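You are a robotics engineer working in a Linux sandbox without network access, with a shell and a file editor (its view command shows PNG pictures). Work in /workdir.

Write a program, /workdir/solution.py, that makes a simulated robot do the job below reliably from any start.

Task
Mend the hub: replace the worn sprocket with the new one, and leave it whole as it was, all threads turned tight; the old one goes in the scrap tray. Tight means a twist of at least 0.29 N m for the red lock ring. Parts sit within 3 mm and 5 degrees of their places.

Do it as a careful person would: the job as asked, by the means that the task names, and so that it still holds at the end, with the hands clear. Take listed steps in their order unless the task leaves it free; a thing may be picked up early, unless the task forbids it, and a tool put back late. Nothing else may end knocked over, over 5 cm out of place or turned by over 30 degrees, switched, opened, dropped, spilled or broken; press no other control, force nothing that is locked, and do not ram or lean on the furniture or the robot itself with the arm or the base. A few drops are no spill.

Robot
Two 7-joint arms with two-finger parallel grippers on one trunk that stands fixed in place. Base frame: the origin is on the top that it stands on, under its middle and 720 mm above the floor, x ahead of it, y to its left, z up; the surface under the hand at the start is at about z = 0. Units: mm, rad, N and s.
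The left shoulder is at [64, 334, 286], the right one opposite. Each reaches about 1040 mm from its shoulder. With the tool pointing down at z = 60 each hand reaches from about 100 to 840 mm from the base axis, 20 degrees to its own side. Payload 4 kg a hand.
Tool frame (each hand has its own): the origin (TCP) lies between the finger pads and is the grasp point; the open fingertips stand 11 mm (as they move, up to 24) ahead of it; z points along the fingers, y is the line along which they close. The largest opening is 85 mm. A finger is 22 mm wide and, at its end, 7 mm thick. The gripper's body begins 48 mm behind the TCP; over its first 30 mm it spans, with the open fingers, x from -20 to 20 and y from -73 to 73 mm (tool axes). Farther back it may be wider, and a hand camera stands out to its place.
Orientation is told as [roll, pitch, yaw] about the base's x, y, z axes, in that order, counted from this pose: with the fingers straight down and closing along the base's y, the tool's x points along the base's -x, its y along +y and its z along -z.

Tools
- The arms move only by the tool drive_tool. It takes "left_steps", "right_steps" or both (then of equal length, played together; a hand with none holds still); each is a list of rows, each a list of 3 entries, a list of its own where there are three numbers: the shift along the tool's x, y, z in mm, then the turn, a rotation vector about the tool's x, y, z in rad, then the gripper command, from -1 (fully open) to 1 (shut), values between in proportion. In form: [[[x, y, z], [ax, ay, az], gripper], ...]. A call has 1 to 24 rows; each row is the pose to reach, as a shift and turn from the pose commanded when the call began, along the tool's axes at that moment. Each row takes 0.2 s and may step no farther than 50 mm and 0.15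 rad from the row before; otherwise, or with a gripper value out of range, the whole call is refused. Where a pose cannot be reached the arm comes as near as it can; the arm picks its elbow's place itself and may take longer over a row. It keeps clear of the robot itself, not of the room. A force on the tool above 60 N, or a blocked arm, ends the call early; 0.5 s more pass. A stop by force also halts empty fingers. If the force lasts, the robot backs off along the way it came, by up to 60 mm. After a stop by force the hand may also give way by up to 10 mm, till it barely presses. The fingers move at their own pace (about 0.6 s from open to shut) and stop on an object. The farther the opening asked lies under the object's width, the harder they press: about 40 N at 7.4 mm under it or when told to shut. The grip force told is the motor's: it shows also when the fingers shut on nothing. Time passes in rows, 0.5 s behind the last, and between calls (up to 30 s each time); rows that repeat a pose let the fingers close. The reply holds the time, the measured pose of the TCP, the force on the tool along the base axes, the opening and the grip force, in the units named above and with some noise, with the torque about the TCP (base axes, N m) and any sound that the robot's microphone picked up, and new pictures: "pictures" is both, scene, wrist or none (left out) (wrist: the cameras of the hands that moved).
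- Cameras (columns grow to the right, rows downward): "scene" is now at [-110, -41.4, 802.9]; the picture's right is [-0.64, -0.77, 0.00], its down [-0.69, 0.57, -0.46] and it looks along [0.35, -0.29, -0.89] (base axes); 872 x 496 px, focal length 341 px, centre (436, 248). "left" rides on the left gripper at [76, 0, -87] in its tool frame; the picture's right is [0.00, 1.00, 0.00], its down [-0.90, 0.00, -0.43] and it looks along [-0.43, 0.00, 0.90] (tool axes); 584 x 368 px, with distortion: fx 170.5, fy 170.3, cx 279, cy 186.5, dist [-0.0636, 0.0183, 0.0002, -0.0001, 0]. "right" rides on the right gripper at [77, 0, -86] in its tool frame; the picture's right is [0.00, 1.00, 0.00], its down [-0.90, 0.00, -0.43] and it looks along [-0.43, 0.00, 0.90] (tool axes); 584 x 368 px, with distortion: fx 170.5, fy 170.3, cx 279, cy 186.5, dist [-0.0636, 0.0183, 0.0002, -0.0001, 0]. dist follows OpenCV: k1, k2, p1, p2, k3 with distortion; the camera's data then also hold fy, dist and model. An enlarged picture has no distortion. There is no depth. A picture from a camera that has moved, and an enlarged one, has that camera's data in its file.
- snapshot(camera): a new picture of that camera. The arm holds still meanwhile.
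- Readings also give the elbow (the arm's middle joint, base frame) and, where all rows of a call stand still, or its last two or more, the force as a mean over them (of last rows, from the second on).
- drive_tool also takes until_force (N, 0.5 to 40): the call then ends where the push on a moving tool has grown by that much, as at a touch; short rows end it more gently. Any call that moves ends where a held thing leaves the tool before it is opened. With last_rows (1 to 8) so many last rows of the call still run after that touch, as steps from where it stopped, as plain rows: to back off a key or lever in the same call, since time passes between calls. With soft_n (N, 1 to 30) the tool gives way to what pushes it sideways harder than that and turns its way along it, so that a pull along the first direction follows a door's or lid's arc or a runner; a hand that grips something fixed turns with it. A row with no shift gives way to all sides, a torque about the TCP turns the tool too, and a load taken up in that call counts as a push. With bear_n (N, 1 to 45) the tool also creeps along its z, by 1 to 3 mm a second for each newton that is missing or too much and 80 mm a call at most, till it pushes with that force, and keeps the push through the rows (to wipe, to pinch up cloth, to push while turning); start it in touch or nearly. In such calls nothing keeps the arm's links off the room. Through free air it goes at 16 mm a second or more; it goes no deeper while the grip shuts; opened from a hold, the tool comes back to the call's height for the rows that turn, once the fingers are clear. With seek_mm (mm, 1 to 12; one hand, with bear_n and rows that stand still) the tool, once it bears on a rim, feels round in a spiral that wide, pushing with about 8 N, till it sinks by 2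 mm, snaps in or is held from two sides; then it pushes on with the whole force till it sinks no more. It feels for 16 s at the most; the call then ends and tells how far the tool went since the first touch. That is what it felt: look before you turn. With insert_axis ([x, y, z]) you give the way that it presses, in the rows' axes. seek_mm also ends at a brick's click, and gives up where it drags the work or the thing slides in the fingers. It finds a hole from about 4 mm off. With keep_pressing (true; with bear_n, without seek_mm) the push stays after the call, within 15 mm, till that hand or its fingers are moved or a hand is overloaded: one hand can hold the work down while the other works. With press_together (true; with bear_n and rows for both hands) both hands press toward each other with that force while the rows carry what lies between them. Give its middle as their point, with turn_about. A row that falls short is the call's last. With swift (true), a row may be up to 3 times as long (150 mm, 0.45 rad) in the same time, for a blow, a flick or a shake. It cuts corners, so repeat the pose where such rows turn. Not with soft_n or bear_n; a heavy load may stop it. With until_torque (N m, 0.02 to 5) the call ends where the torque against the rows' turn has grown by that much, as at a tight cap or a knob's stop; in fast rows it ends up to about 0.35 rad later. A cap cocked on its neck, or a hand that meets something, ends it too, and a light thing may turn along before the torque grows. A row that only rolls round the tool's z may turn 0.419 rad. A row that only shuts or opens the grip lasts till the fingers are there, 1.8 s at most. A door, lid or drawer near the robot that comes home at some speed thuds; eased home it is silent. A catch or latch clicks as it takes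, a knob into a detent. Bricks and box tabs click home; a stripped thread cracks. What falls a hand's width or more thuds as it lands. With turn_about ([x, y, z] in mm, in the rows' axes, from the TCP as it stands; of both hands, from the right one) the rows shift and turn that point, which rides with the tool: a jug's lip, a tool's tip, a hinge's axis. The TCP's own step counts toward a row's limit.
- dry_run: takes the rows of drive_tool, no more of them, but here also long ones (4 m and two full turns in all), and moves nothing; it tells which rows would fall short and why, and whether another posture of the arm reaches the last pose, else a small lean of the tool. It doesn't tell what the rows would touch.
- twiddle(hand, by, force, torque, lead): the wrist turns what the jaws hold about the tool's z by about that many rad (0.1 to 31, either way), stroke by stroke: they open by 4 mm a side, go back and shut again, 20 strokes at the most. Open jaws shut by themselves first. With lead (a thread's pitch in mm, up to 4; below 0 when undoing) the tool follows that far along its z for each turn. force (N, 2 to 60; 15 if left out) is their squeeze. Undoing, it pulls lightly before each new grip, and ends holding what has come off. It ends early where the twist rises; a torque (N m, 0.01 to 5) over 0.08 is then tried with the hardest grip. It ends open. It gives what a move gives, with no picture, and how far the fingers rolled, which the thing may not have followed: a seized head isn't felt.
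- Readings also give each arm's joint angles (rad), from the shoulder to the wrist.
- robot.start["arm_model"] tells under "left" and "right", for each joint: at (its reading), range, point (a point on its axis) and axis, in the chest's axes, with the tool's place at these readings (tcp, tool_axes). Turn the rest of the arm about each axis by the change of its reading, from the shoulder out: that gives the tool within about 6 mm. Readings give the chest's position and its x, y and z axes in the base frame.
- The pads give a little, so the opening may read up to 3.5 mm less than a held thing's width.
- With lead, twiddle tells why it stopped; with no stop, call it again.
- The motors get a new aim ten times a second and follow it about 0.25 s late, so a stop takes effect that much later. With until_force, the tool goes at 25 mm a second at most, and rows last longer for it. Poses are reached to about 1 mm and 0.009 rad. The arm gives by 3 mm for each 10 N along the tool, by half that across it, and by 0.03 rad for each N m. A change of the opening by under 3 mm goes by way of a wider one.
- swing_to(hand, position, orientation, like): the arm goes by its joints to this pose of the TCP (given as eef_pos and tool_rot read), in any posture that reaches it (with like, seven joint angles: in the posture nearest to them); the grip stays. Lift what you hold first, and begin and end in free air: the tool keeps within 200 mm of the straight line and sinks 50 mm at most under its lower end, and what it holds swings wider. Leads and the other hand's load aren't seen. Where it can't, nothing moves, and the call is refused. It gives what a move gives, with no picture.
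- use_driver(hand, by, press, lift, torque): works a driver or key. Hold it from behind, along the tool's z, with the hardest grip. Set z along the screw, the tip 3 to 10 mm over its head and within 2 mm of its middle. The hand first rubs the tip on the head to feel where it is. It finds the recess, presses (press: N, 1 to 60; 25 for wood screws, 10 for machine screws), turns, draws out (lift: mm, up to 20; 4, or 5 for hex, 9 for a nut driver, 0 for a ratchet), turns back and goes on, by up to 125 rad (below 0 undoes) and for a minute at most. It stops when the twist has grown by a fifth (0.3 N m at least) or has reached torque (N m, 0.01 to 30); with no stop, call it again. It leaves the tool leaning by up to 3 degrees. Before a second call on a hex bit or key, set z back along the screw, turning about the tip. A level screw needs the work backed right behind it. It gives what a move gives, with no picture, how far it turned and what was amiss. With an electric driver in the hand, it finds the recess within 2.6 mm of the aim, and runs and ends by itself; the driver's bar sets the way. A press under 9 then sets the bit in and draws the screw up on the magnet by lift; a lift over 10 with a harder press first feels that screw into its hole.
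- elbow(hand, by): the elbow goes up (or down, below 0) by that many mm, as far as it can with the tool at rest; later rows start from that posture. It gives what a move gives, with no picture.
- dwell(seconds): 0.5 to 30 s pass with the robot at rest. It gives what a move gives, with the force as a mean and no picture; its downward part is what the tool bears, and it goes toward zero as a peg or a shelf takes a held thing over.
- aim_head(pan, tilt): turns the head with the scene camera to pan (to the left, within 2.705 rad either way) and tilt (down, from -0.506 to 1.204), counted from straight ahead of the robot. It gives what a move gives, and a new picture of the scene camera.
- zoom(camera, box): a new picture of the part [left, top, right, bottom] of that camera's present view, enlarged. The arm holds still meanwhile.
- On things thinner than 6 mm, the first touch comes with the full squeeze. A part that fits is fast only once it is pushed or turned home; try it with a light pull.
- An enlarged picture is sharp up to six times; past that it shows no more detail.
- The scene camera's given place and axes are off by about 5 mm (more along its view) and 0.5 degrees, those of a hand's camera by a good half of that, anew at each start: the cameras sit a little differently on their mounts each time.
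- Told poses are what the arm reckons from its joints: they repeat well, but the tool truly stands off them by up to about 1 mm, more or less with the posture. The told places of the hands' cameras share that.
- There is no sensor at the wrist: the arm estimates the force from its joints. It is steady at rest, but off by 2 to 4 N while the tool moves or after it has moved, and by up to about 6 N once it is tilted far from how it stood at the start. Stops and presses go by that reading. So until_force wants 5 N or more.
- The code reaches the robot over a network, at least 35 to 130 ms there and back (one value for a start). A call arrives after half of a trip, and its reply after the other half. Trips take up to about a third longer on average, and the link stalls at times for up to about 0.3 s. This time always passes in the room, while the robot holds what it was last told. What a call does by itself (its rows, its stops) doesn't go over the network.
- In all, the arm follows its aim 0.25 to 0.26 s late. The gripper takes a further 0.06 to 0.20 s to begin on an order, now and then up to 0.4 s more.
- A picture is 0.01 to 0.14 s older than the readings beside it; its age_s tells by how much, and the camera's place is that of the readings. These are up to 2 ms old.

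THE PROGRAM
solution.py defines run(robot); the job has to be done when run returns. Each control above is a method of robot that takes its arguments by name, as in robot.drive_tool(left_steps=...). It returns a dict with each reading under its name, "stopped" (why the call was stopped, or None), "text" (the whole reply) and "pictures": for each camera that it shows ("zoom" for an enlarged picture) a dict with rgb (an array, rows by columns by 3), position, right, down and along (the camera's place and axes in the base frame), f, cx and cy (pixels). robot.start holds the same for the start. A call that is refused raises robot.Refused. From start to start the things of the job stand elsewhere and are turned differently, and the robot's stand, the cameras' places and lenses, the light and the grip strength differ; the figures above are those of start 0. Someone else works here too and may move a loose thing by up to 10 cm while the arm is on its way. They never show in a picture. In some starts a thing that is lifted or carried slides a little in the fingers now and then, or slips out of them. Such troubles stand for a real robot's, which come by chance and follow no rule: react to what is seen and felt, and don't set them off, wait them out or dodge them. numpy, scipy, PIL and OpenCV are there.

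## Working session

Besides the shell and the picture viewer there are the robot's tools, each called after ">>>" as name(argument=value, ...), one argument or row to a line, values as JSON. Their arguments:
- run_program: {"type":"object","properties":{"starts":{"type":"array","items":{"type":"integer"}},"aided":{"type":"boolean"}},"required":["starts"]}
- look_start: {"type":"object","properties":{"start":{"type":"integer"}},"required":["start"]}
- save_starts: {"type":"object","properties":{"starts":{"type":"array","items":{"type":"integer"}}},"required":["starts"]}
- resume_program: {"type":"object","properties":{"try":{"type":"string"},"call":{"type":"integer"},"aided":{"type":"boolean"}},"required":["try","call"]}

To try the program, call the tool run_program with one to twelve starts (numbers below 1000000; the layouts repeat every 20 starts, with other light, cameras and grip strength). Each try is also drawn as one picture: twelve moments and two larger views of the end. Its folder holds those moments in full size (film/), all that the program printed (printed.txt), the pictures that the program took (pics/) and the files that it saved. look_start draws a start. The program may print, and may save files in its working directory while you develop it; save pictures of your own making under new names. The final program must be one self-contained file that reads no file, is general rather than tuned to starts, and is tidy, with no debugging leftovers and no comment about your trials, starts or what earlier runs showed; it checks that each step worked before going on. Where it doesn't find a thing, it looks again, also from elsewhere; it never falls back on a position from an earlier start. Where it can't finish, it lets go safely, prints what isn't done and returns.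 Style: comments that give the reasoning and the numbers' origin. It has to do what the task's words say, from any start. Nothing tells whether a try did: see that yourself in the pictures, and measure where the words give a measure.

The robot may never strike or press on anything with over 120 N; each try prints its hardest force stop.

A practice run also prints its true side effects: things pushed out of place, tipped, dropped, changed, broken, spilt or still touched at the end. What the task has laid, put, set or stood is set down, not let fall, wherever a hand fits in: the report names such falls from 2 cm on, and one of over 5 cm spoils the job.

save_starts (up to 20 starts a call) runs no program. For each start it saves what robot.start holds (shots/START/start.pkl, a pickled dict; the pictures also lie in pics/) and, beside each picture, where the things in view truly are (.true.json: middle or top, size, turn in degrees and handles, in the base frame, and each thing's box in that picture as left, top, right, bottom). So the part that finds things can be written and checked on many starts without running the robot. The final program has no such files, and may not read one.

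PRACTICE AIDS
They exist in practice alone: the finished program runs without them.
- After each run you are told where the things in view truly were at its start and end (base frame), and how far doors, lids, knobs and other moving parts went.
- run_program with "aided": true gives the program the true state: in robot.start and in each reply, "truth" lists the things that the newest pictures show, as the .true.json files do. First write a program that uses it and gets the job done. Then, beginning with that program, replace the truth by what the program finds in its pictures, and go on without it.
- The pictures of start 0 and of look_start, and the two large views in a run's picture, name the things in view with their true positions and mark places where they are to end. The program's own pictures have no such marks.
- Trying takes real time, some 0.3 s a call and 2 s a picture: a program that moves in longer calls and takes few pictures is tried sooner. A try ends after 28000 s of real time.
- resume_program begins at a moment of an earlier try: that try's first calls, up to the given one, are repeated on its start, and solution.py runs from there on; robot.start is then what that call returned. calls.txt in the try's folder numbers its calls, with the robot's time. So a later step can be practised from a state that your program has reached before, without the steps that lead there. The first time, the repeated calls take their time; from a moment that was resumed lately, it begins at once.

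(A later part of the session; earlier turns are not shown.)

View /tmp/m0.png

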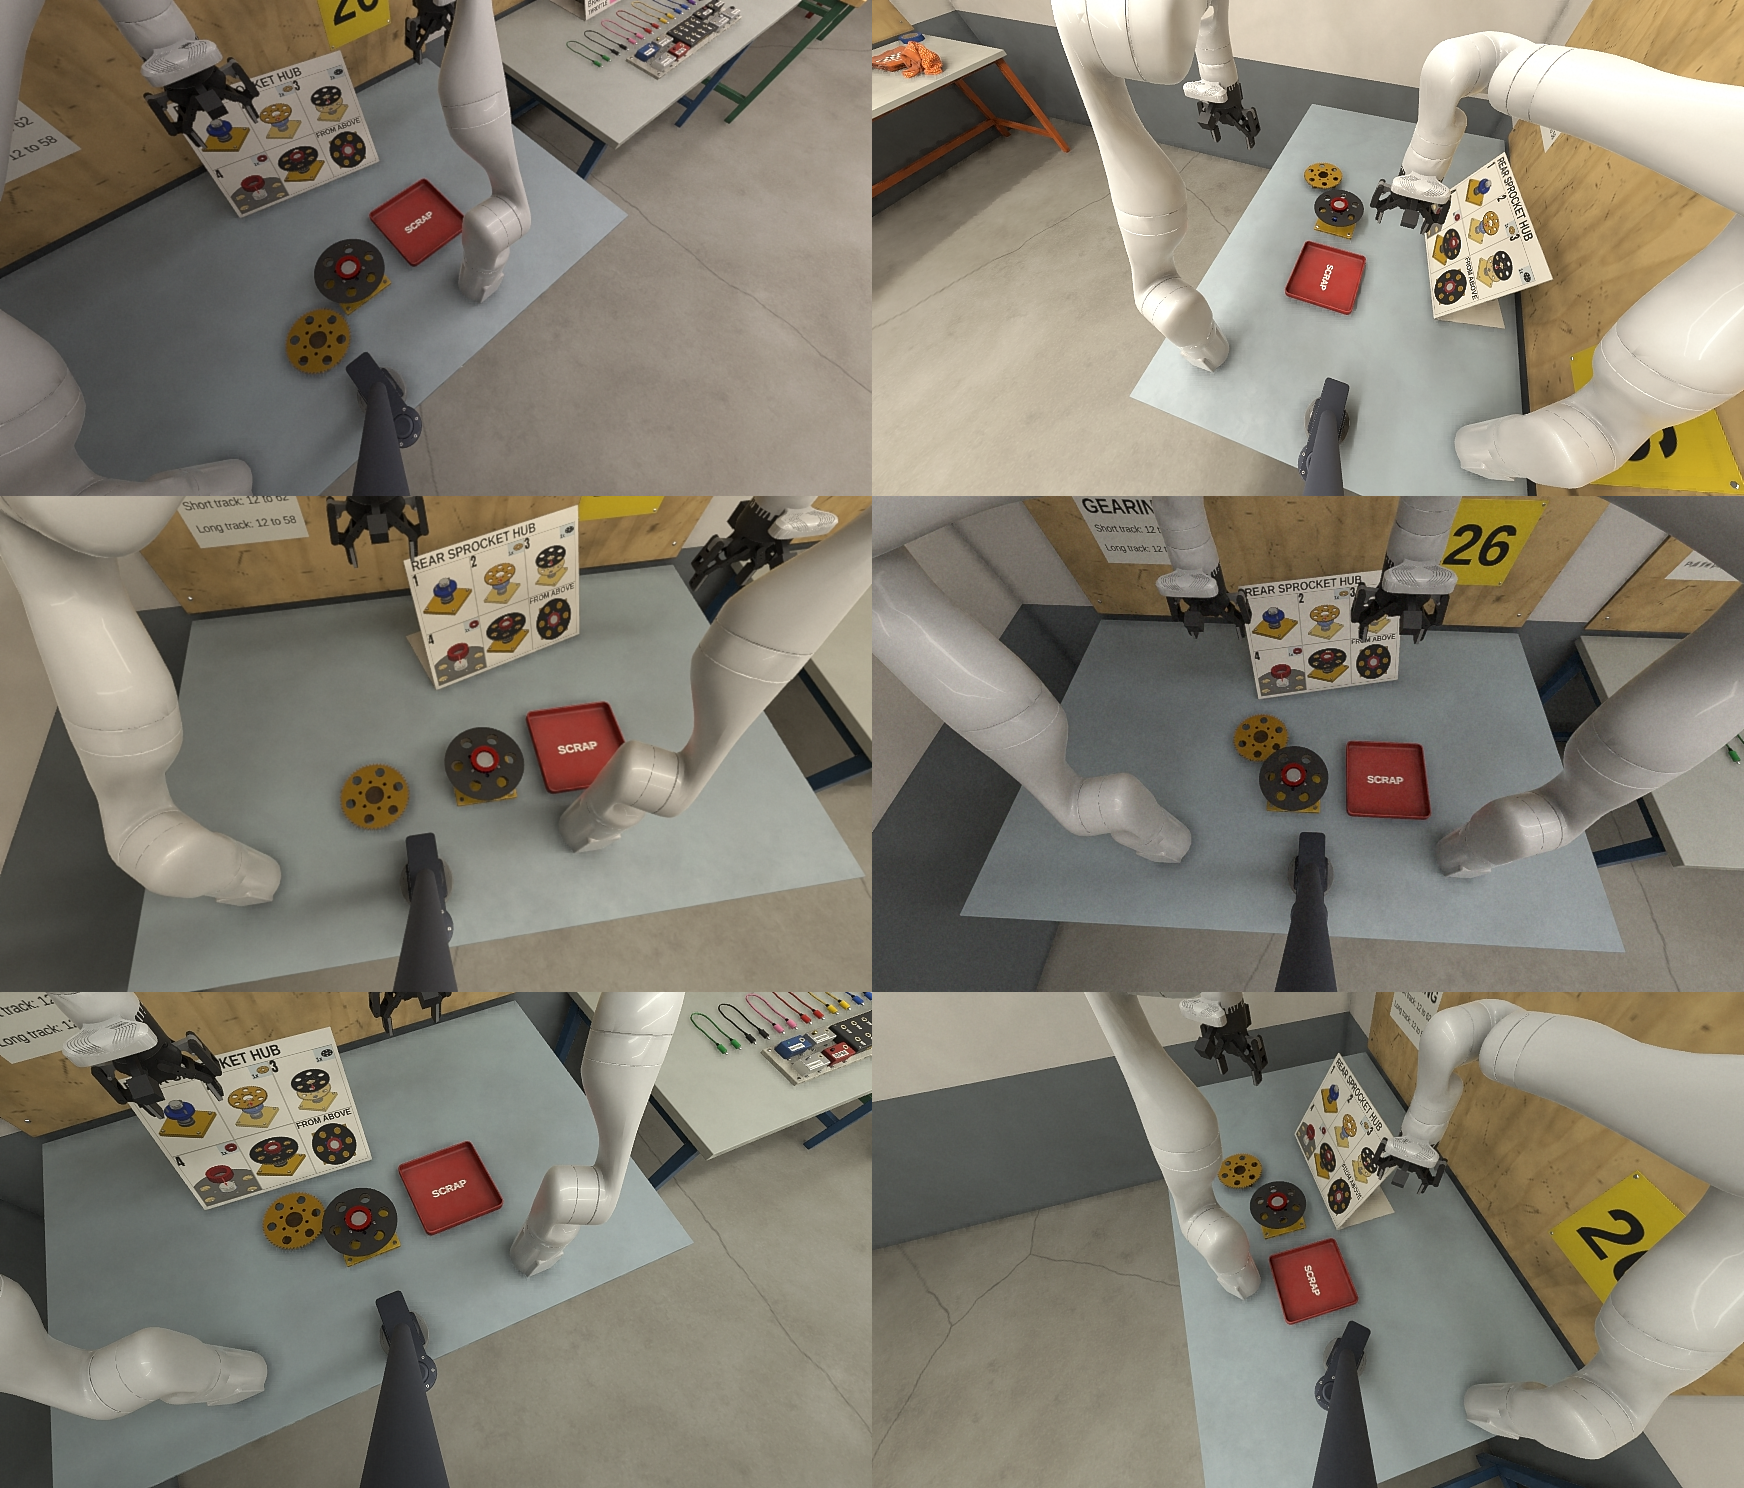

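View /tmp/m6.png

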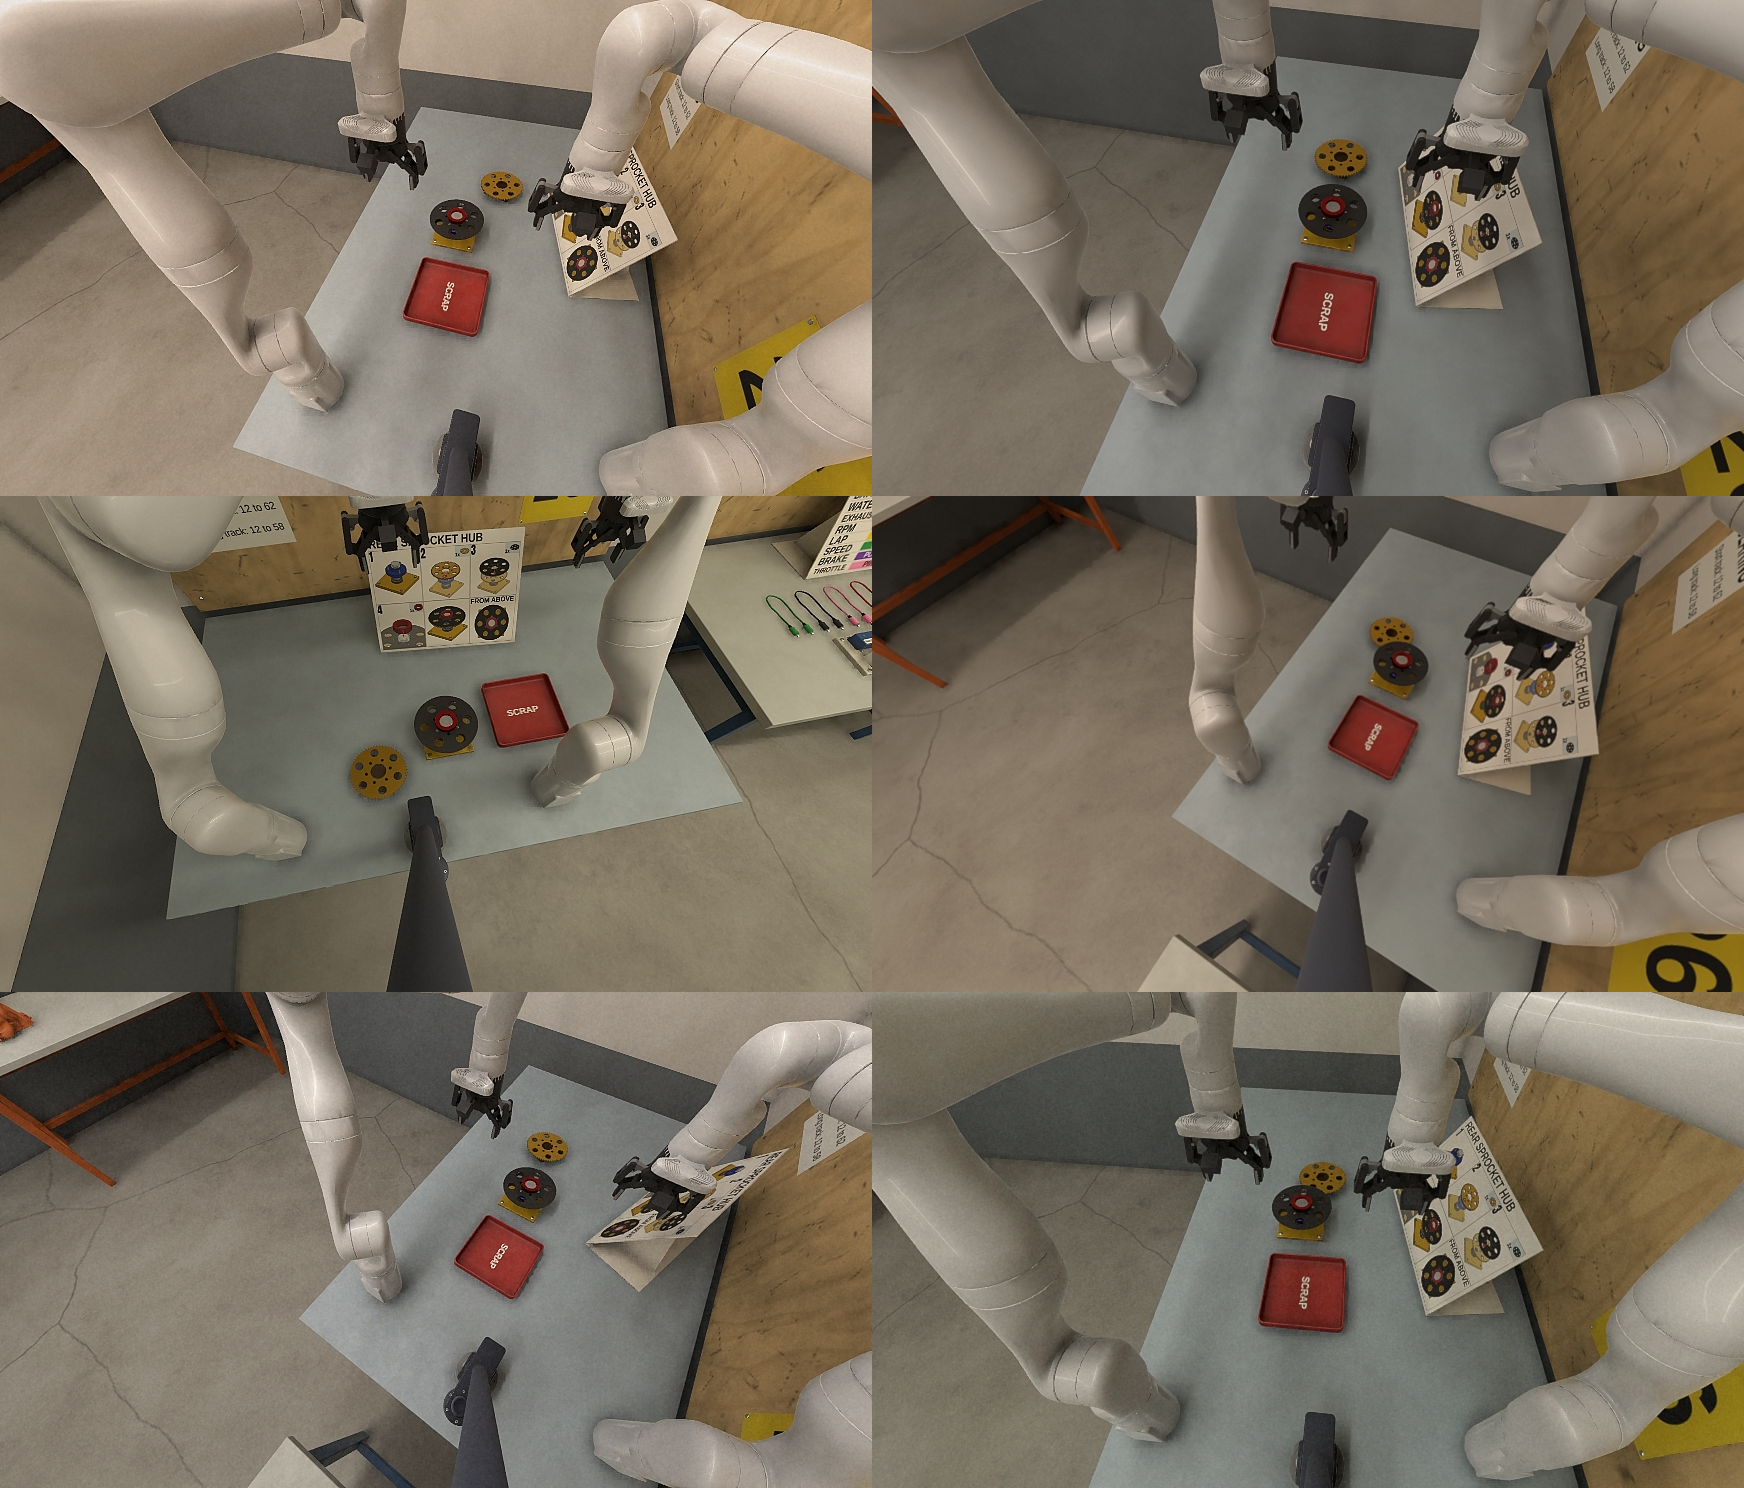

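```bash
cd /workdir; cat > solution.py <<'EOF'
import numpy as np
def run(robot):
    robot.zoom(camera="scene", box=[390,0,600,200])
    robot.zoom(camera="scene", box=[410,60,530,130])
    robot.zoom(camera="scene", box=[490,20,600,110])
    robot.zoom(camera="scene", box=[410,120,530,195])
    robot.zoom(camera="scene", box=[490,90,600,170])
    robot.zoom(camera="scene", box=[420,220,550,315])
    r=robot.zoom(camera="scene", box=[310,255,440,340])
    print(r['text'])
    print({k:v for k,v in r['pictures']['zoom'].items() if k!='rgb'}, r['pictures']['zoom']['rgb'].shape)
    print(dir(robot))
EOF
```

```text
(no output)
```

>>> run_program(
  starts=[2],
  aided=true,
)

```text
start 2: the program ran to its end; ended at 1 s after 7 calls; force stops 0; side effects: none; picture: runs/002_start2/film.png
truly, at the start (base frame, mm): new sprocket middle [190.0, 85.0, 21.0], turned -77.0 degrees; black chain guard middle [210.0, -150.0, 67.0], turned -90.0 degrees; red lock ring middle [210.0, -150.0, 79.0], turned -90.0 degrees; worn sprocket middle [210.0, -150.0, 60.0], turned -90.0 degrees; scrap tray top [240.0, -380.0, 4.0], turned -90.0 degrees; scrap tray middle [240.0, -380.0, 13.0], turned -90.0 degrees; leaflet middle [598.0, -260.0, 133.0], turned -74.0 degrees
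truly, at the end (base frame, mm): new sprocket middle [190.0, 85.0, 21.0], turned -77.0 degrees; black chain guard middle [210.0, -150.0, 67.0], turned -90.0 degrees; red lock ring middle [210.0, -150.0, 79.0], turned -90.0 degrees; worn sprocket middle [210.0, -150.0, 60.0], turned -90.0 degrees; scrap tray top [240.0, -380.0, 4.0], turned -90.0 degrees; scrap tray middle [240.0, -380.0, 13.0], turned -90.0 degrees; leaflet middle [598.0, -260.0, 133.0], turned -74.0 degrees
5.84 times; it has an f, cx and cy of its own
{'position': array([-96.6,  -9.8, 802.3]), 'right': array([-0.1532, -0.9882,  0.    ]), 'down': array([-0.8838,  0.137 , -0.4474]), 'along': array([ 0.4422, -0.0685, -0.8943]), 'f': 2271.7, 'cx': 792.0, 'cy': -40.8, 'age_s': 0.045} (496, 872, 3)
['Refused', '__class__', '__delattr__', '__dict__', '__dir__', '__doc__', '__eq__', '__firstlineno__', '__format__', '__ge__', '__getattr__', '__getattribute__', '__getstate__', '__gt__', '__hash__', '__init__', '__init_subclass__', '__le__', '__lt__', '__module__', '__ne__', '__new__', '__reduce__', '__reduce_ex__', '__repr__', '__setattr__', '__sizeof__', '__static_attributes__', '__str__', '__subclasshook__', '__weakref__', '_answer', '_n', 'start']
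```

```bash
cd /workdir; ls runs/002_start2 runs/002_start2/pics; cat runs/002_start2/calls.txt; python3 -c "
from PIL import Image
import glob
fs=sorted(glob.glob('runs/002_start2/pics/*zoom*.png'))
ims=[Image.open(f) for f in fs]
M=Image.new('RGB',(872*2,496*2))
for j,im in enumerate(ims[1:5]): M.paste(im,(872*(j%2),496*(j//2)))
M.save('/tmp/a.png')
M=Image.new('RGB',(872*2,496))
for j,im in enumerate(ims[5:7]): M.paste(im,(872*(j%2),496*(j//2)))
M.save('/tmp/b.png')
"
```

```text
runs/002_start2:
calls.txt
film
film.png
pics
printed.txt
solution.py

runs/002_start2/pics:
000_left.json
000_left.png
000_right.json
000_right.png
000_scene.json
000_scene.png
001_zoom.json
001_zoom.png
002_zoom.json
002_zoom.png
003_zoom.json
003_zoom.png
004_zoom.json
004_zoom.png
005_zoom.json
005_zoom.png
006_zoom.json
006_zoom.png
007_zoom.json
007_zoom.png
1 0.1 s zoom
2 0.2 s zoom
3 0.3 s zoom
4 0.4 s zoom
5 0.5 s zoom
6 0.6 s zoom
7 0.7 s zoom
```

View /tmp/a.png

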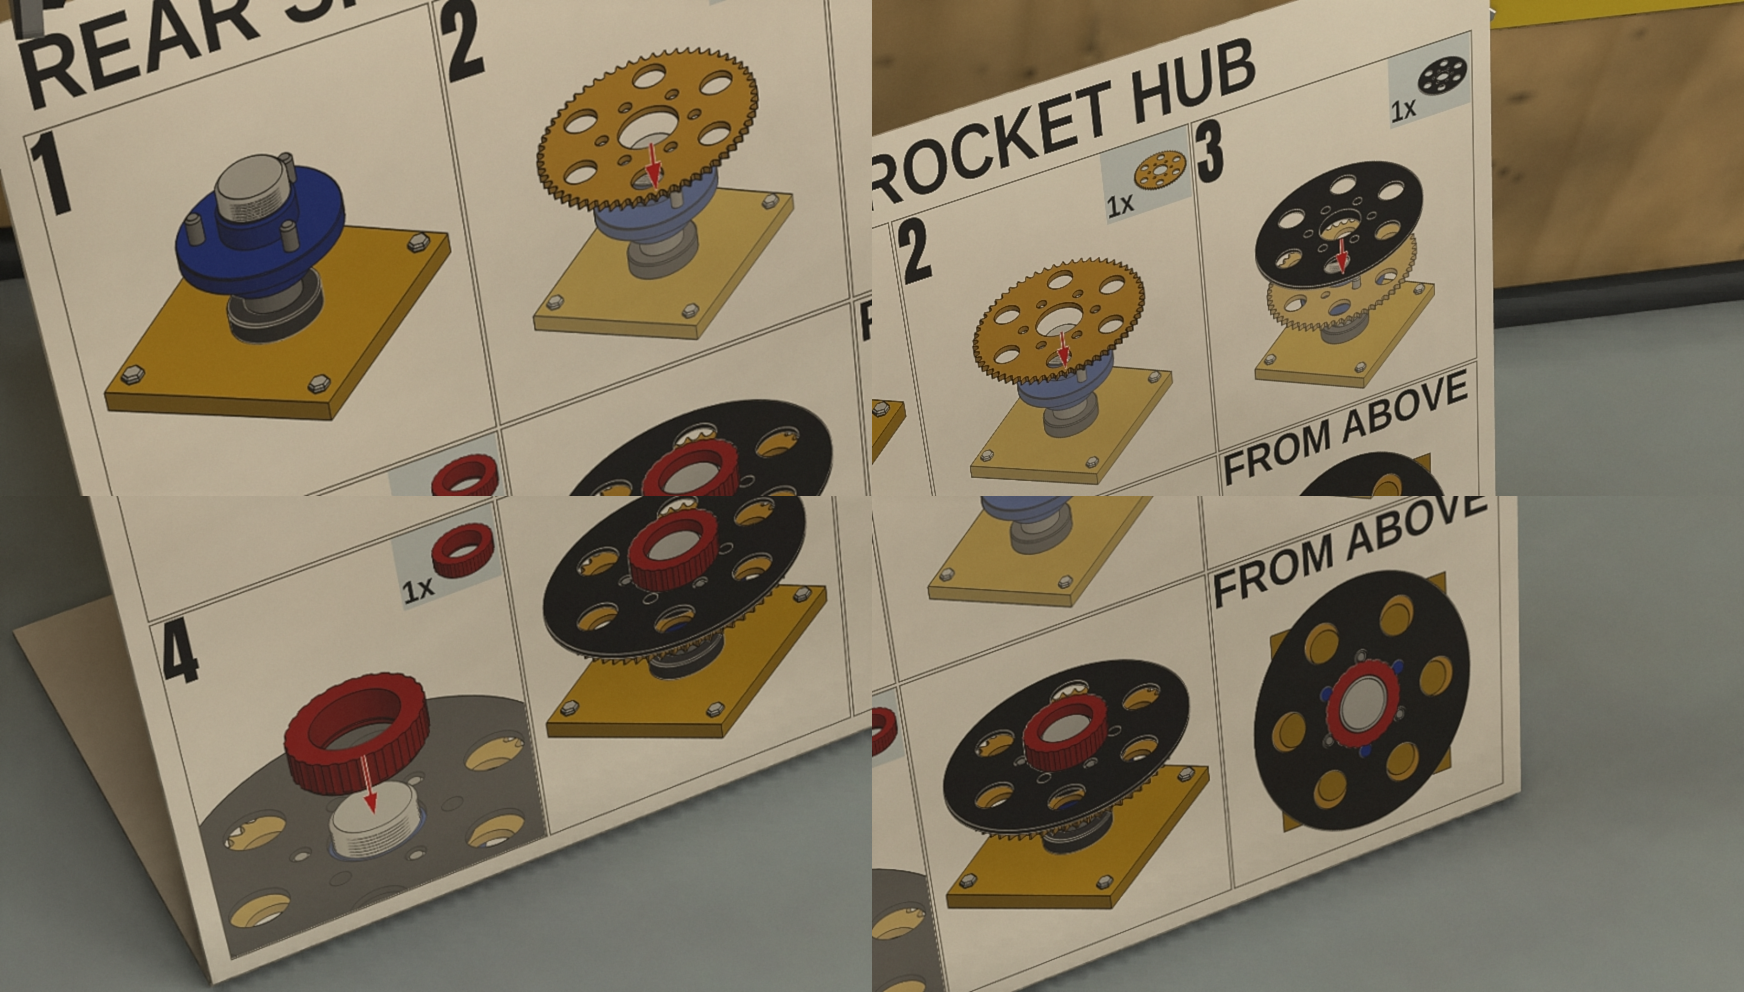

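View /tmp/b.png

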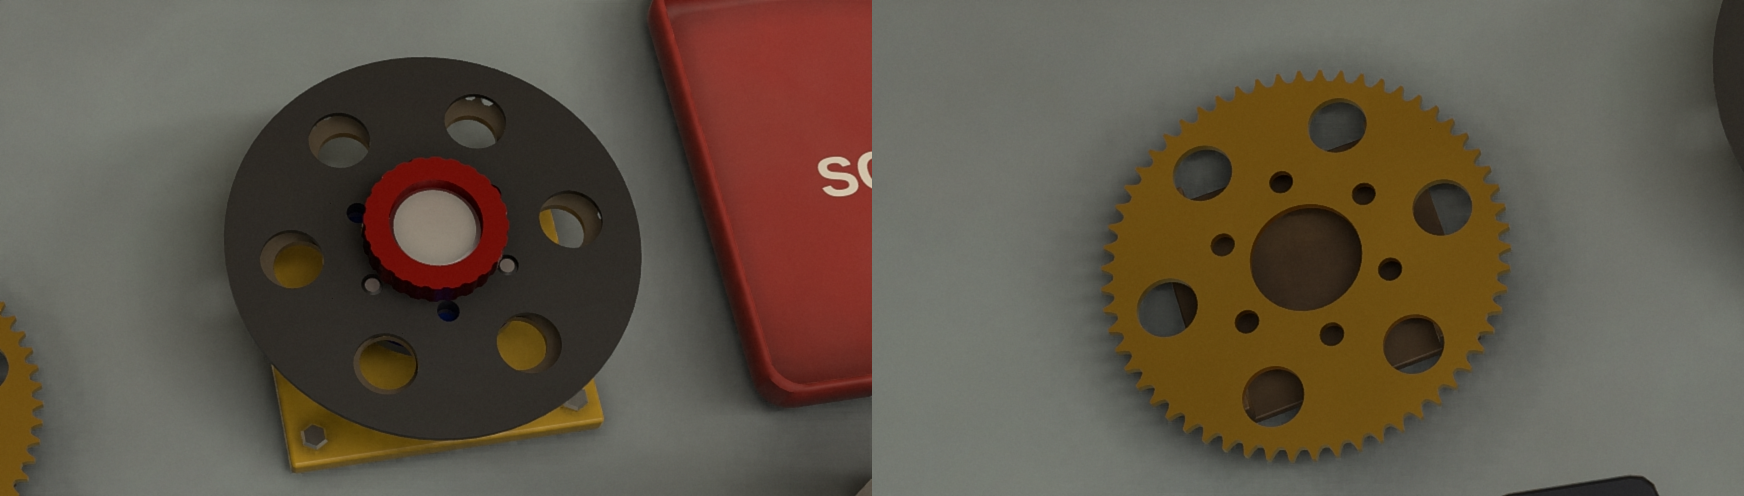

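```bash
mkdir -p /workdir/dev; cd /workdir/dev; cat > lib.py <<'EOF'
import math, pickle
import numpy as np
import cv2
from scipy.spatial.transform import Rotation as Rot
np.set_printoptions(precision=2, suppress=True, linewidth=160)
R0=np.diag([-1.,1.,-1.])
def rpy2R(a): return Rot.from_euler('xyz',a).as_matrix()@R0
def R2rpy(R): return Rot.from_matrix(R@R0).as_euler('xyz')
def rv(v): return Rot.from_rotvec(v).as_matrix()
def Rz(a): return rv([0,0,a])
def unit(v): v=np.asarray(v,float); return v/np.linalg.norm(v)
def frame(z,x):
    z=unit(z); x=np.asarray(x,float); x=unit(x-z*(x@z)); return np.column_stack([x,np.cross(z,x),z])
def gcmd(w): return float(np.clip(1-2*w/85.,-1,1))
class Bot:
    def __init__(s,robot):
        s.r=robot; s.s=dict(robot.start); s.g={'left':-1.,'right':-1.}; s.n=0
    def call(s,name,**k):
        r=getattr(s.r,name)(**k); s.n+=1
        s.s.update({a:b for a,b in r.items()})
        if r.get('stopped'): print('  STOP',name,r['stopped'])
        return r
    def pose(s,h): return np.array(s.s[h+'_eef_pos'],float), rpy2R(s.s[h+'_tool_rot'])
    def show(s,h,tag=''):
        print(tag,'#%d t=%.1f'%(s.n,s.s['time']),h,s.s[h+'_eef_pos'],s.s[h+'_tool_rot'],'F',s.s[h+'_force'],'T',s.s[h+'_wrist_torque'],'w',s.s[h+'_gripper_width'],s.s[h+'_gripper_force'])
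    def truth(s,tag=''):
        r=s.call('snapshot',camera='scene')
        t=r.get('truth')
        if isinstance(t,dict): t=t['things']
        out={}
        for th in t or []:
            if 'centre' in th:
                out[th['name']]=th
        print(tag,'truth',[(k,v['centre'],v['yaw'],v['tilt']) for k,v in out.items() if k not in('leaflet','scrap tray')])
        return out
    def move(s,tg,step=30.,astep=0.12,grip=None,**k):
        "tg: hand->(p,R)"
        if grip: s.g.update(grip)
        st={h:s.pose(h) for h in tg}
        d={h:(np.asarray(tg[h][0],float)-st[h][0],Rot.from_matrix(tg[h][1]@st[h][1].T).as_rotvec()) for h in tg}
        n=max(1,max(int(math.ceil(max(np.linalg.norm(a)/step,np.linalg.norm(b)/astep))) for a,b in d.values()))
        i=0
        while i<n:
            m=min(24,n-i); a={}
            for h in tg:
                p0=st[h][0]+d[h][0]*i/n; Q=rv(d[h][1]*i/n)@st[h][1]
                a[h+'_steps']=[[(Q.T@(d[h][0]*j/n)).tolist(),(Q.T@(d[h][1]*j/n)).tolist(),s.g[h]] for j in range(1,m+1)]
            r=s.call('drive_tool',**a,**k); i+=m
            if r['stopped']: break
        return r
    def go(s,h,p,R=None,**k):
        if R is None: R=s.pose(h)[1]
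        return s.move({h:(p,R)},**k)
    def shift(s,dd,**k):
        return s.move({h:(s.pose(h)[0]+np.asarray(d,float),s.pose(h)[1]) for h,d in dd.items()},**k)
    def grip(s,h,w,n=3):
        s.g[h]=gcmd(w)
        return s.call('drive_tool',**{h+'_steps':[[[0,0,0],[0,0,0],s.g[h]]]*n})
    def swing(s,h,p,R,**k):
        return s.call('swing_to',hand=h,position=list(map(float,p)),orientation=R2rpy(R).tolist(),**k)
    def zoom_at(s,cam,P,half):
        pic=s.call('snapshot',camera=cam)['pictures'][cam]
        u,v=project(pic,np.array([P],float))[0]
        H,W=pic['rgb'].shape[:2]; hw=half*W/H
        u=np.clip(u,hw,W-hw); v=np.clip(v,half,H-half)
        return s.call('zoom',camera=cam,box=[float(u-hw),float(v-half),float(u+hw),float(v+half)])['pictures']['zoom']
def project(pic,P):
    d=np.asarray(P,float)-np.asarray(pic['position'])
    z=d@np.asarray(pic['along']); x=d@np.asarray(pic['right'])/z; y=d@np.asarray(pic['down'])/z
    if pic.get('dist') is not None:
        k1,k2,p1,p2,k3=pic['dist']; r2=x*x+y*y; f=1+r2*(k1+r2*(k2+r2*k3))
        x,y=x*f+2*p1*x*y+p2*(r2+2*x*x),y*f+p1*(r2+2*y*y)+2*p2*x*y
    return np.stack([pic['f']*x+pic['cx'],pic.get('fy',pic['f'])*y+pic['cy']],-1)
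EOF
cat > mk.sh <<'EOF'
#!/bin/bash
cat /workdir/dev/lib.py "$@" > /workdir/solution.py
EOF
chmod +x mk.sh
cat > view.py <<'EOF'
import sys,glob
from PIL import Image
out=sys.argv[1]; cols=int(sys.argv[2]); fs=sys.argv[3:]
ims=[Image.open(f) for f in fs]
w=max(i.width for i in ims); h=max(i.height for i in ims)
M=Image.new('RGB',(w*cols,h*((len(ims)+cols-1)//cols)))
for j,im in enumerate(ims): M.paste(im,(w*(j%cols),h*(j//cols)))
if M.width>1800: M=M.resize((1800,int(M.height*1800/M.width)),Image.LANCZOS)
M.save(out)
EOF
cat > e1.py <<'EOF'
def run(robot):
    b=Bot(robot)
    print(robot.start['truth'])
    H=np.array([260,-100,0.])
    # start 15: top view
    R=frame([0,0,-1],[-1,0,0])
    b.go('left',[330,-100,200],R); b.show('left')
    print(b.s['text'])
    b.zoom_at('left',H+[0,0,71],85)
    b.zoom_at('left',H+[0,0,71],40)
    b.go('left',[400,159,160],R); b.show('left')
    b.zoom_at('left',[332,159,23],85)
    # low side view from +y, camera beneath
    a=math.radians(45)
    R=frame([0,-math.cos(a),-math.sin(a)],[0,0,-1])
    b.go('left',[260,100,200],R); b.show('left')
    b.go('left',[260,10,72],R); b.show('left')
    b.zoom_at('left',H+[0,0,55],60)
    b.zoom_at('left',H+[0,0,65],31)
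    b.go('left',[260,10,58],R); b.show('left')
    b.zoom_at('left',H+[0,0,55],60)
    b.zoom_at('left',H+[0,0,65],31)
    b.go('left',[260,10,120],R); b.show('left')
    for w in (60,40,20,0):
        b.grip('left',w); b.show('left')
EOF
./mk.sh e1.py
```

```text
(no output)
```

>>> run_program(
  starts=[15],
  aided=true,
)

```text
start 15: the program ran to its end; ended at 19 s after 24 calls; force stops 0; side effects: none; picture: runs/003_start15/film.png
truly, at the start (base frame, mm): new sprocket middle [332.0, 159.0, 21.0], turned -77.0 degrees; black chain guard middle [260.0, -100.0, 67.0], turned -90.0 degrees; red lock ring middle [260.0, -100.0, 79.0], turned -90.0 degrees; worn sprocket middle [260.0, -100.0, 60.0], turned -90.0 degrees; scrap tray top [290.0, -330.0, 4.0], turned -90.0 degrees; leaflet middle [599.0, -163.0, 133.0], turned -85.0 degrees; sprocket rest middle [332.0, 159.0, 10.0], turned -77.0 degrees; scrap tray middle [290.0, -330.0, 13.0], turned -90.0 degrees
truly, at the end (base frame, mm): new sprocket middle [332.0, 159.0, 21.0], turned -77.0 degrees; black chain guard middle [260.0, -100.0, 67.0], turned -90.0 degrees; red lock ring middle [260.0, -100.0, 79.0], turned -90.0 degrees; worn sprocket middle [260.0, -100.0, 60.0], turned -90.0 degrees; scrap tray top [290.0, -330.0, 4.0], turned -90.0 degrees; sprocket rest middle [332.0, 159.0, 10.0], turned -77.0 degrees; leaflet middle [599.0, -163.0, 133.0], turned -85.0 degrees; scrap tray middle [290.0, -330.0, 13.0], turned -90.0 degrees
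 'yaw': -90.0, 'tilt': 0, 'foot_top_z': [58.0, 62.0]}, {'name': 'scrap tray', 'top': [290.0, -330.0, 4.0], 'size': [188.0, 188.0], 'yaw': -90.0}, {'name': 'leaflet', 'centre': [599.0, -163.0, 133.0], 'size': [420.0, 193.0, 265.0], 'yaw': -85.0, 'tilt': 0, 'foot_top_z': [0.0, 265.0]}, {'name': 'sprocket rest', 'centre': [332.0, 159.0, 10.0], 'size': [100.0, 90.0, 19.0], 'yaw': -77.0, 'tilt': 0, 'foot_top_z': [0.0, 19.0]}, {'name': 'scrap tray', 'centre': [290.0, -330.0, 13.0], 'size': [200.0, 200.0, 25.0], 'yaw': -90.0, 'tilt': 0, 'foot_top_z': [0.0, 25.0]}]
 #1 t=2.4 left [330.3, -100.6, 199.5] [0.002, -0.002, 0.0] F [1.1, -1.1, 0.9] T [0.08, 0.04, 0.01] w 85.2 0.1
time: 2.4
left_eef_pos: [330.3, -100.6, 199.5]
left_tool_rot: [0.002, -0.002, 0.0]
left_force: [1.1, -1.1, 0.9]
left_wrist_torque: [0.08, 0.04, 0.01]
left_gripper_width: 85.2
left_gripper_force: 0.1
left_joint angles: [0.773, 0.599, -0.394, 1.435, 0.241, 1.157, 1.937]
left_elbow: [232.0, 170.0, 634.8]
right_eef_pos: [541.0, -397.5, 283.9]
right_tool_rot: [0.0, -0.001, 0.0]
right_force: [0.0, -0.2, 0.3]
right_wrist_torque: [0.05, -0.01, 0.04]
right_gripper_width: 85.2
right_gripper_force: 0.1
right_joint angles: [0.401, 0.541, 0.918, 1.388, -0.428, 1.417, -2.63]
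right_elbow: [267.1, -251.2, 644.2]
left joints allow a turn about the tool's z of: [1.745, -5.934]
chest position: [0.0, -0.1, 285.8]
chest axes: [[1.0, 0.0, 0.0], [0.0, 1.0, 0.0], [0.0, 0.0, 1.0]]
head pan, tilt: [-0.241, 1.049]
 #6 t=5.2 left [399.2, 159.8, 159.4] [-0.003, 0.0, -0.002] F [0.3, -0.8, 0.8] T [0.04, 0.02, 0.02] w 85.2 0.0
 #9 t=9.1 left [260.1, 98.6, 200.8] [0.005, -0.785, -1.574] F [1.5, -2.3, -0.4] T [-0.06, 0.11, -0.3] w 85.2 0.1
 #10 t=10.3 left [262.1, 84.3, 179.9] [-0.009, -0.782, -1.562] F [1.1, -1.5, 1.9] T [0.3, -0.02, -0.29] w 85.2 0.0
 #15 t=11.3 left [263.9, 78.7, 172.8] [-0.009, -0.782, -1.573] F [0.4, -1.5, 2.2] T [0.14, 0.09, -0.27] w 85.2 0.1
 #20 t=12.7 left [263.8, 63.4, 161.9] [-0.017, -0.776, -1.566] F [1.4, -2.3, 1.3] T [0.28, 0.08, -0.3] w 85.2 0.0
 #21 t=14.1 left [263.8, 63.5, 161.9] [-0.017, -0.776, -1.566] F [1.1, -2.5, 0.8] T [0.23, 0.04, -0.28] w 60.4 0.1
 #22 t=15.6 left [263.8, 63.5, 161.9] [-0.017, -0.776, -1.566] F [1.1, -2.7, 0.7] T [0.24, 0.06, -0.21] w 40.4 0.0
 #23 t=17.0 left [263.8, 63.5, 161.8] [-0.017, -0.776, -1.566] F [0.8, -3.2, 0.6] T [0.32, 0.04, -0.19] w 20.4 0.2
 #24 t=18.8 left [263.8, 63.5, 161.8] [-0.017, -0.776, -1.566] F [1.2, -3.0, 0.2] T [0.25, 0.07, -0.23] w 0.0 21.0
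```

```bash
cd /workdir; cat runs/003_start15/calls.txt; ls runs/003_start15/pics | grep png; python3 dev/view.py /tmp/a.png 3 runs/003_start15/pics/00[2357-8]*.png  runs/003_start15/pics/012*.png
```

```text
1 2.4 s drive_tool
2 2.4 s snapshot
3 2.5 s zoom
4 2.5 s snapshot
5 2.6 s zoom
6 5.2 s drive_tool
7 5.2 s snapshot
8 5.3 s zoom
9 9.1 s drive_tool
10 10.3 s drive_tool
11 10.4 s snapshot
12 10.4 s zoom
13 10.5 s snapshot
14 10.5 s zoom
15 11.3 s drive_tool
16 11.3 s snapshot
17 11.4 s zoom
18 11.5 s snapshot
19 11.5 s zoom
20 12.7 s drive_tool
21 14.1 s drive_tool
22 15.6 s drive_tool
23 17.0 s drive_tool
24 18.8 s drive_tool
000_left.png
000_right.png
000_scene.png
002_left.png
003_zoom.png
004_left.png
005_zoom.png
008_left.png
009_zoom.png
013_left.png
014_zoom.png
015_left.png
016_zoom.png
018_left.png
019_zoom.png
020_left.png
021_zoom.pngTraceback (most recent call last):
  File "/workdir/dev/view.py", line 4, in <module>
    ims=[Image.open(f) for f in fs]
         ~~~~~~~~~~^^^
    fp = builtins.open(filename, "rb")
FileNotFoundError: [Errno 2] No such file or directory: 'runs/003_start15/pics/012*.png'
```

View /tmp/a.png

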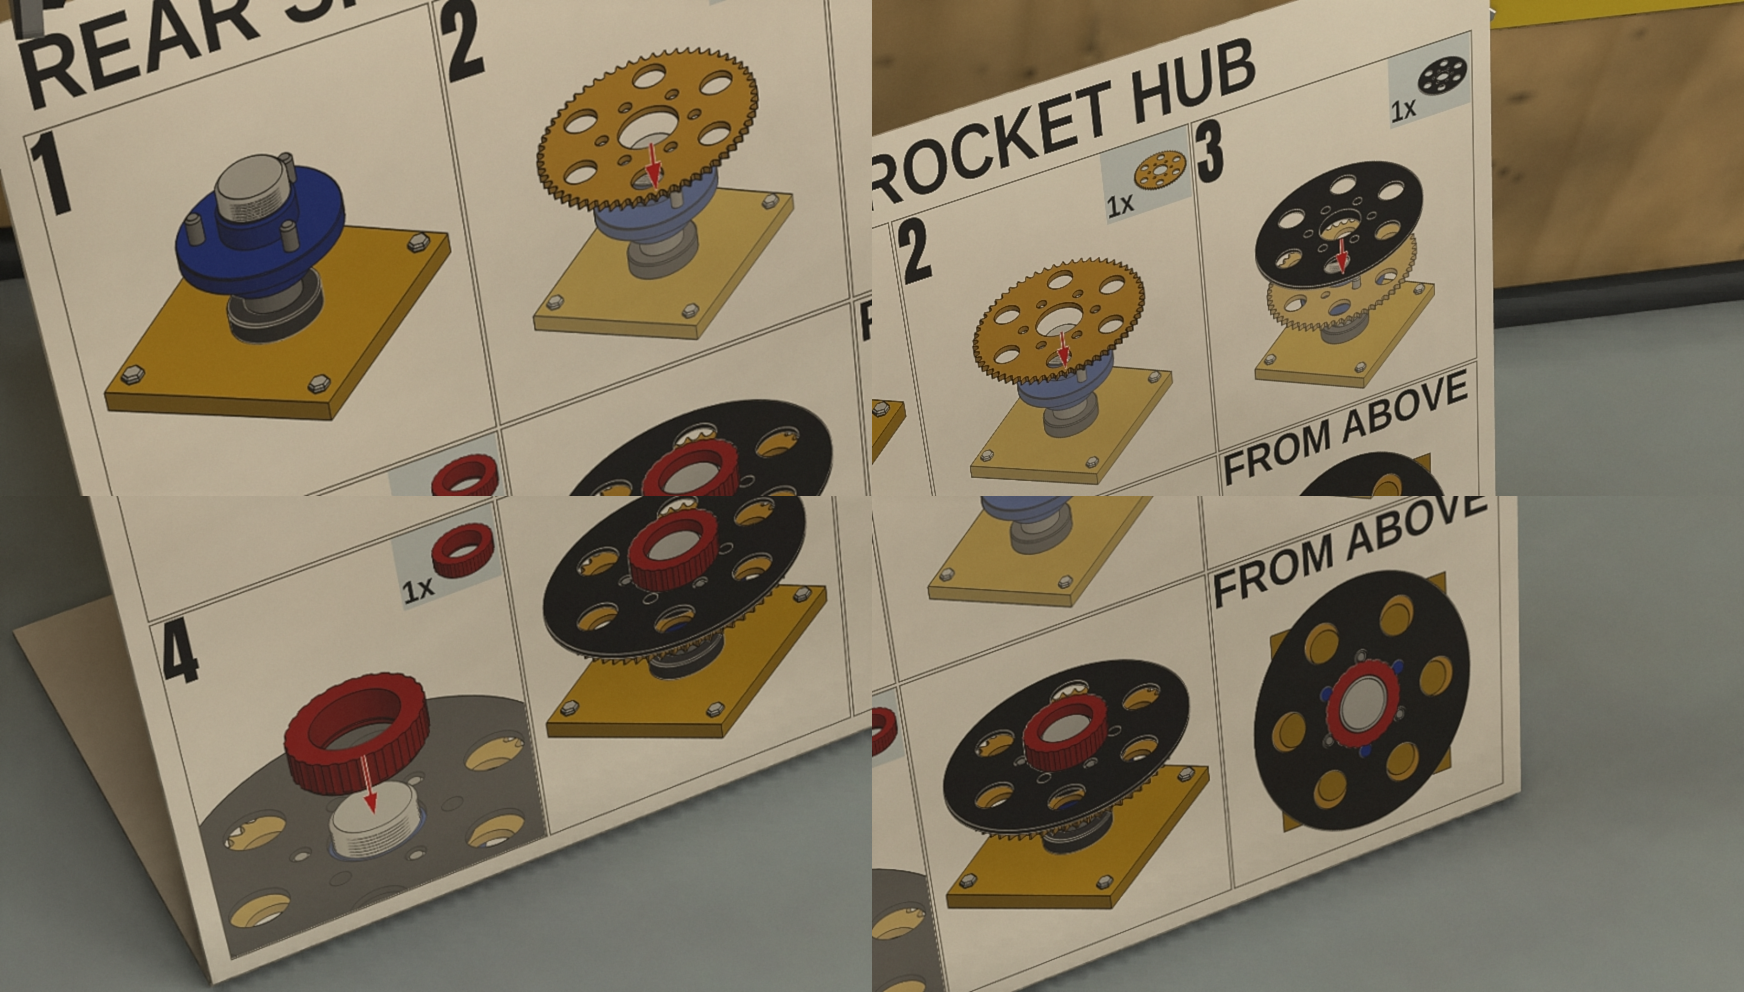

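View /workdir/runs/003_start15/film.png

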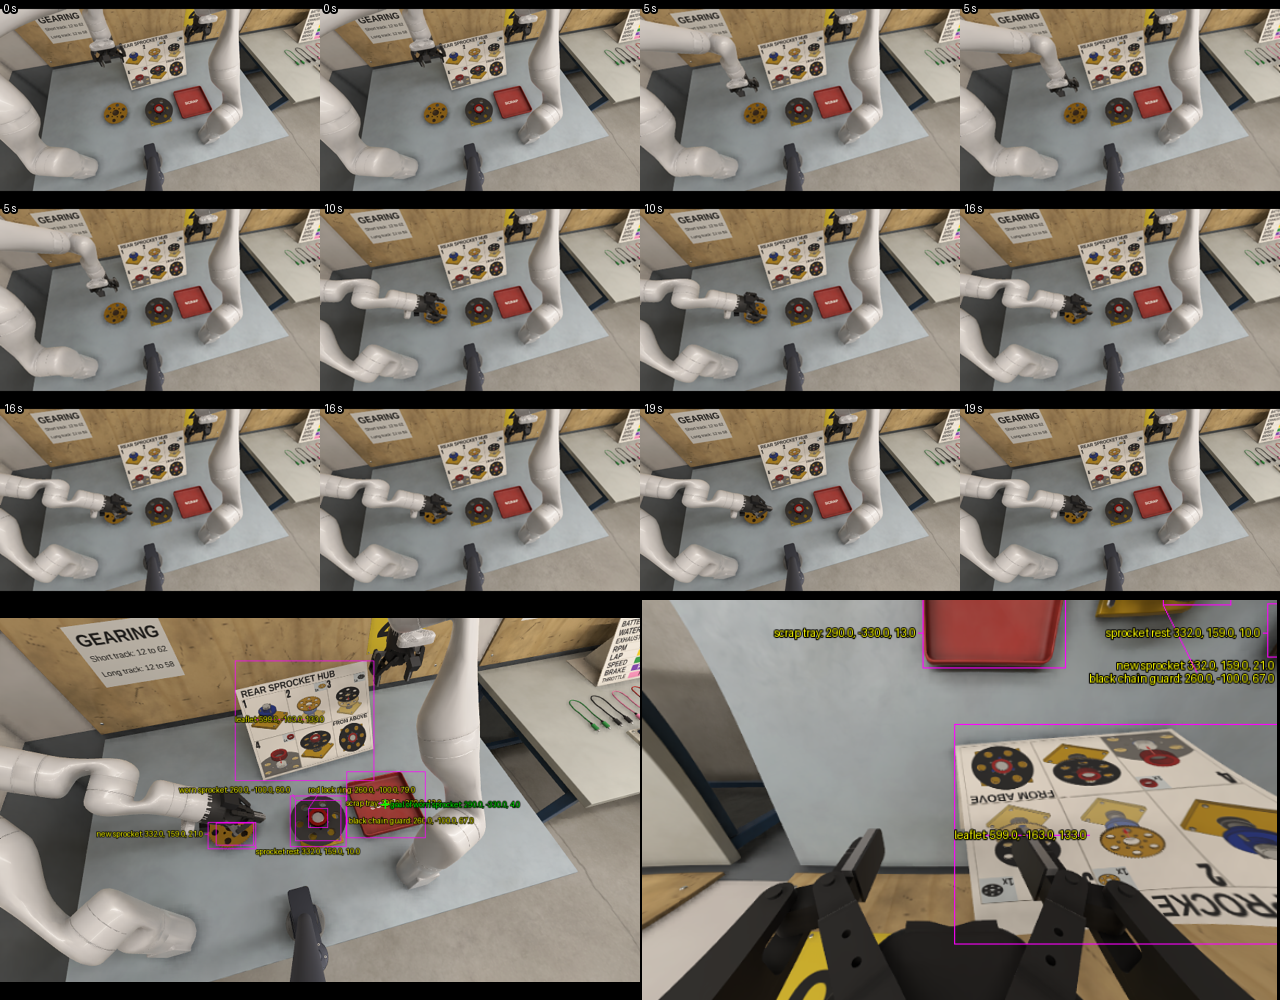

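```bash
cd /workdir; P=runs/003_start15/pics; python3 dev/view.py /tmp/a.png 3 $P/002*.png $P/003*.png $P/005*.png $P/009*.png $P/013*.png $P/016*.png; cat $P/003_zoom.json
```

```text
{"position": [254.0, -99.8, 287.0], "right": [0.0013, 1.0, 0.0003], "down": [0.9024, -0.0013, 0.4311], "along": [0.4311, -0.0002, -0.9024], "f": 348.6, "cx": 292.2, "cy": 348.2, "age_s": 0.033}
```

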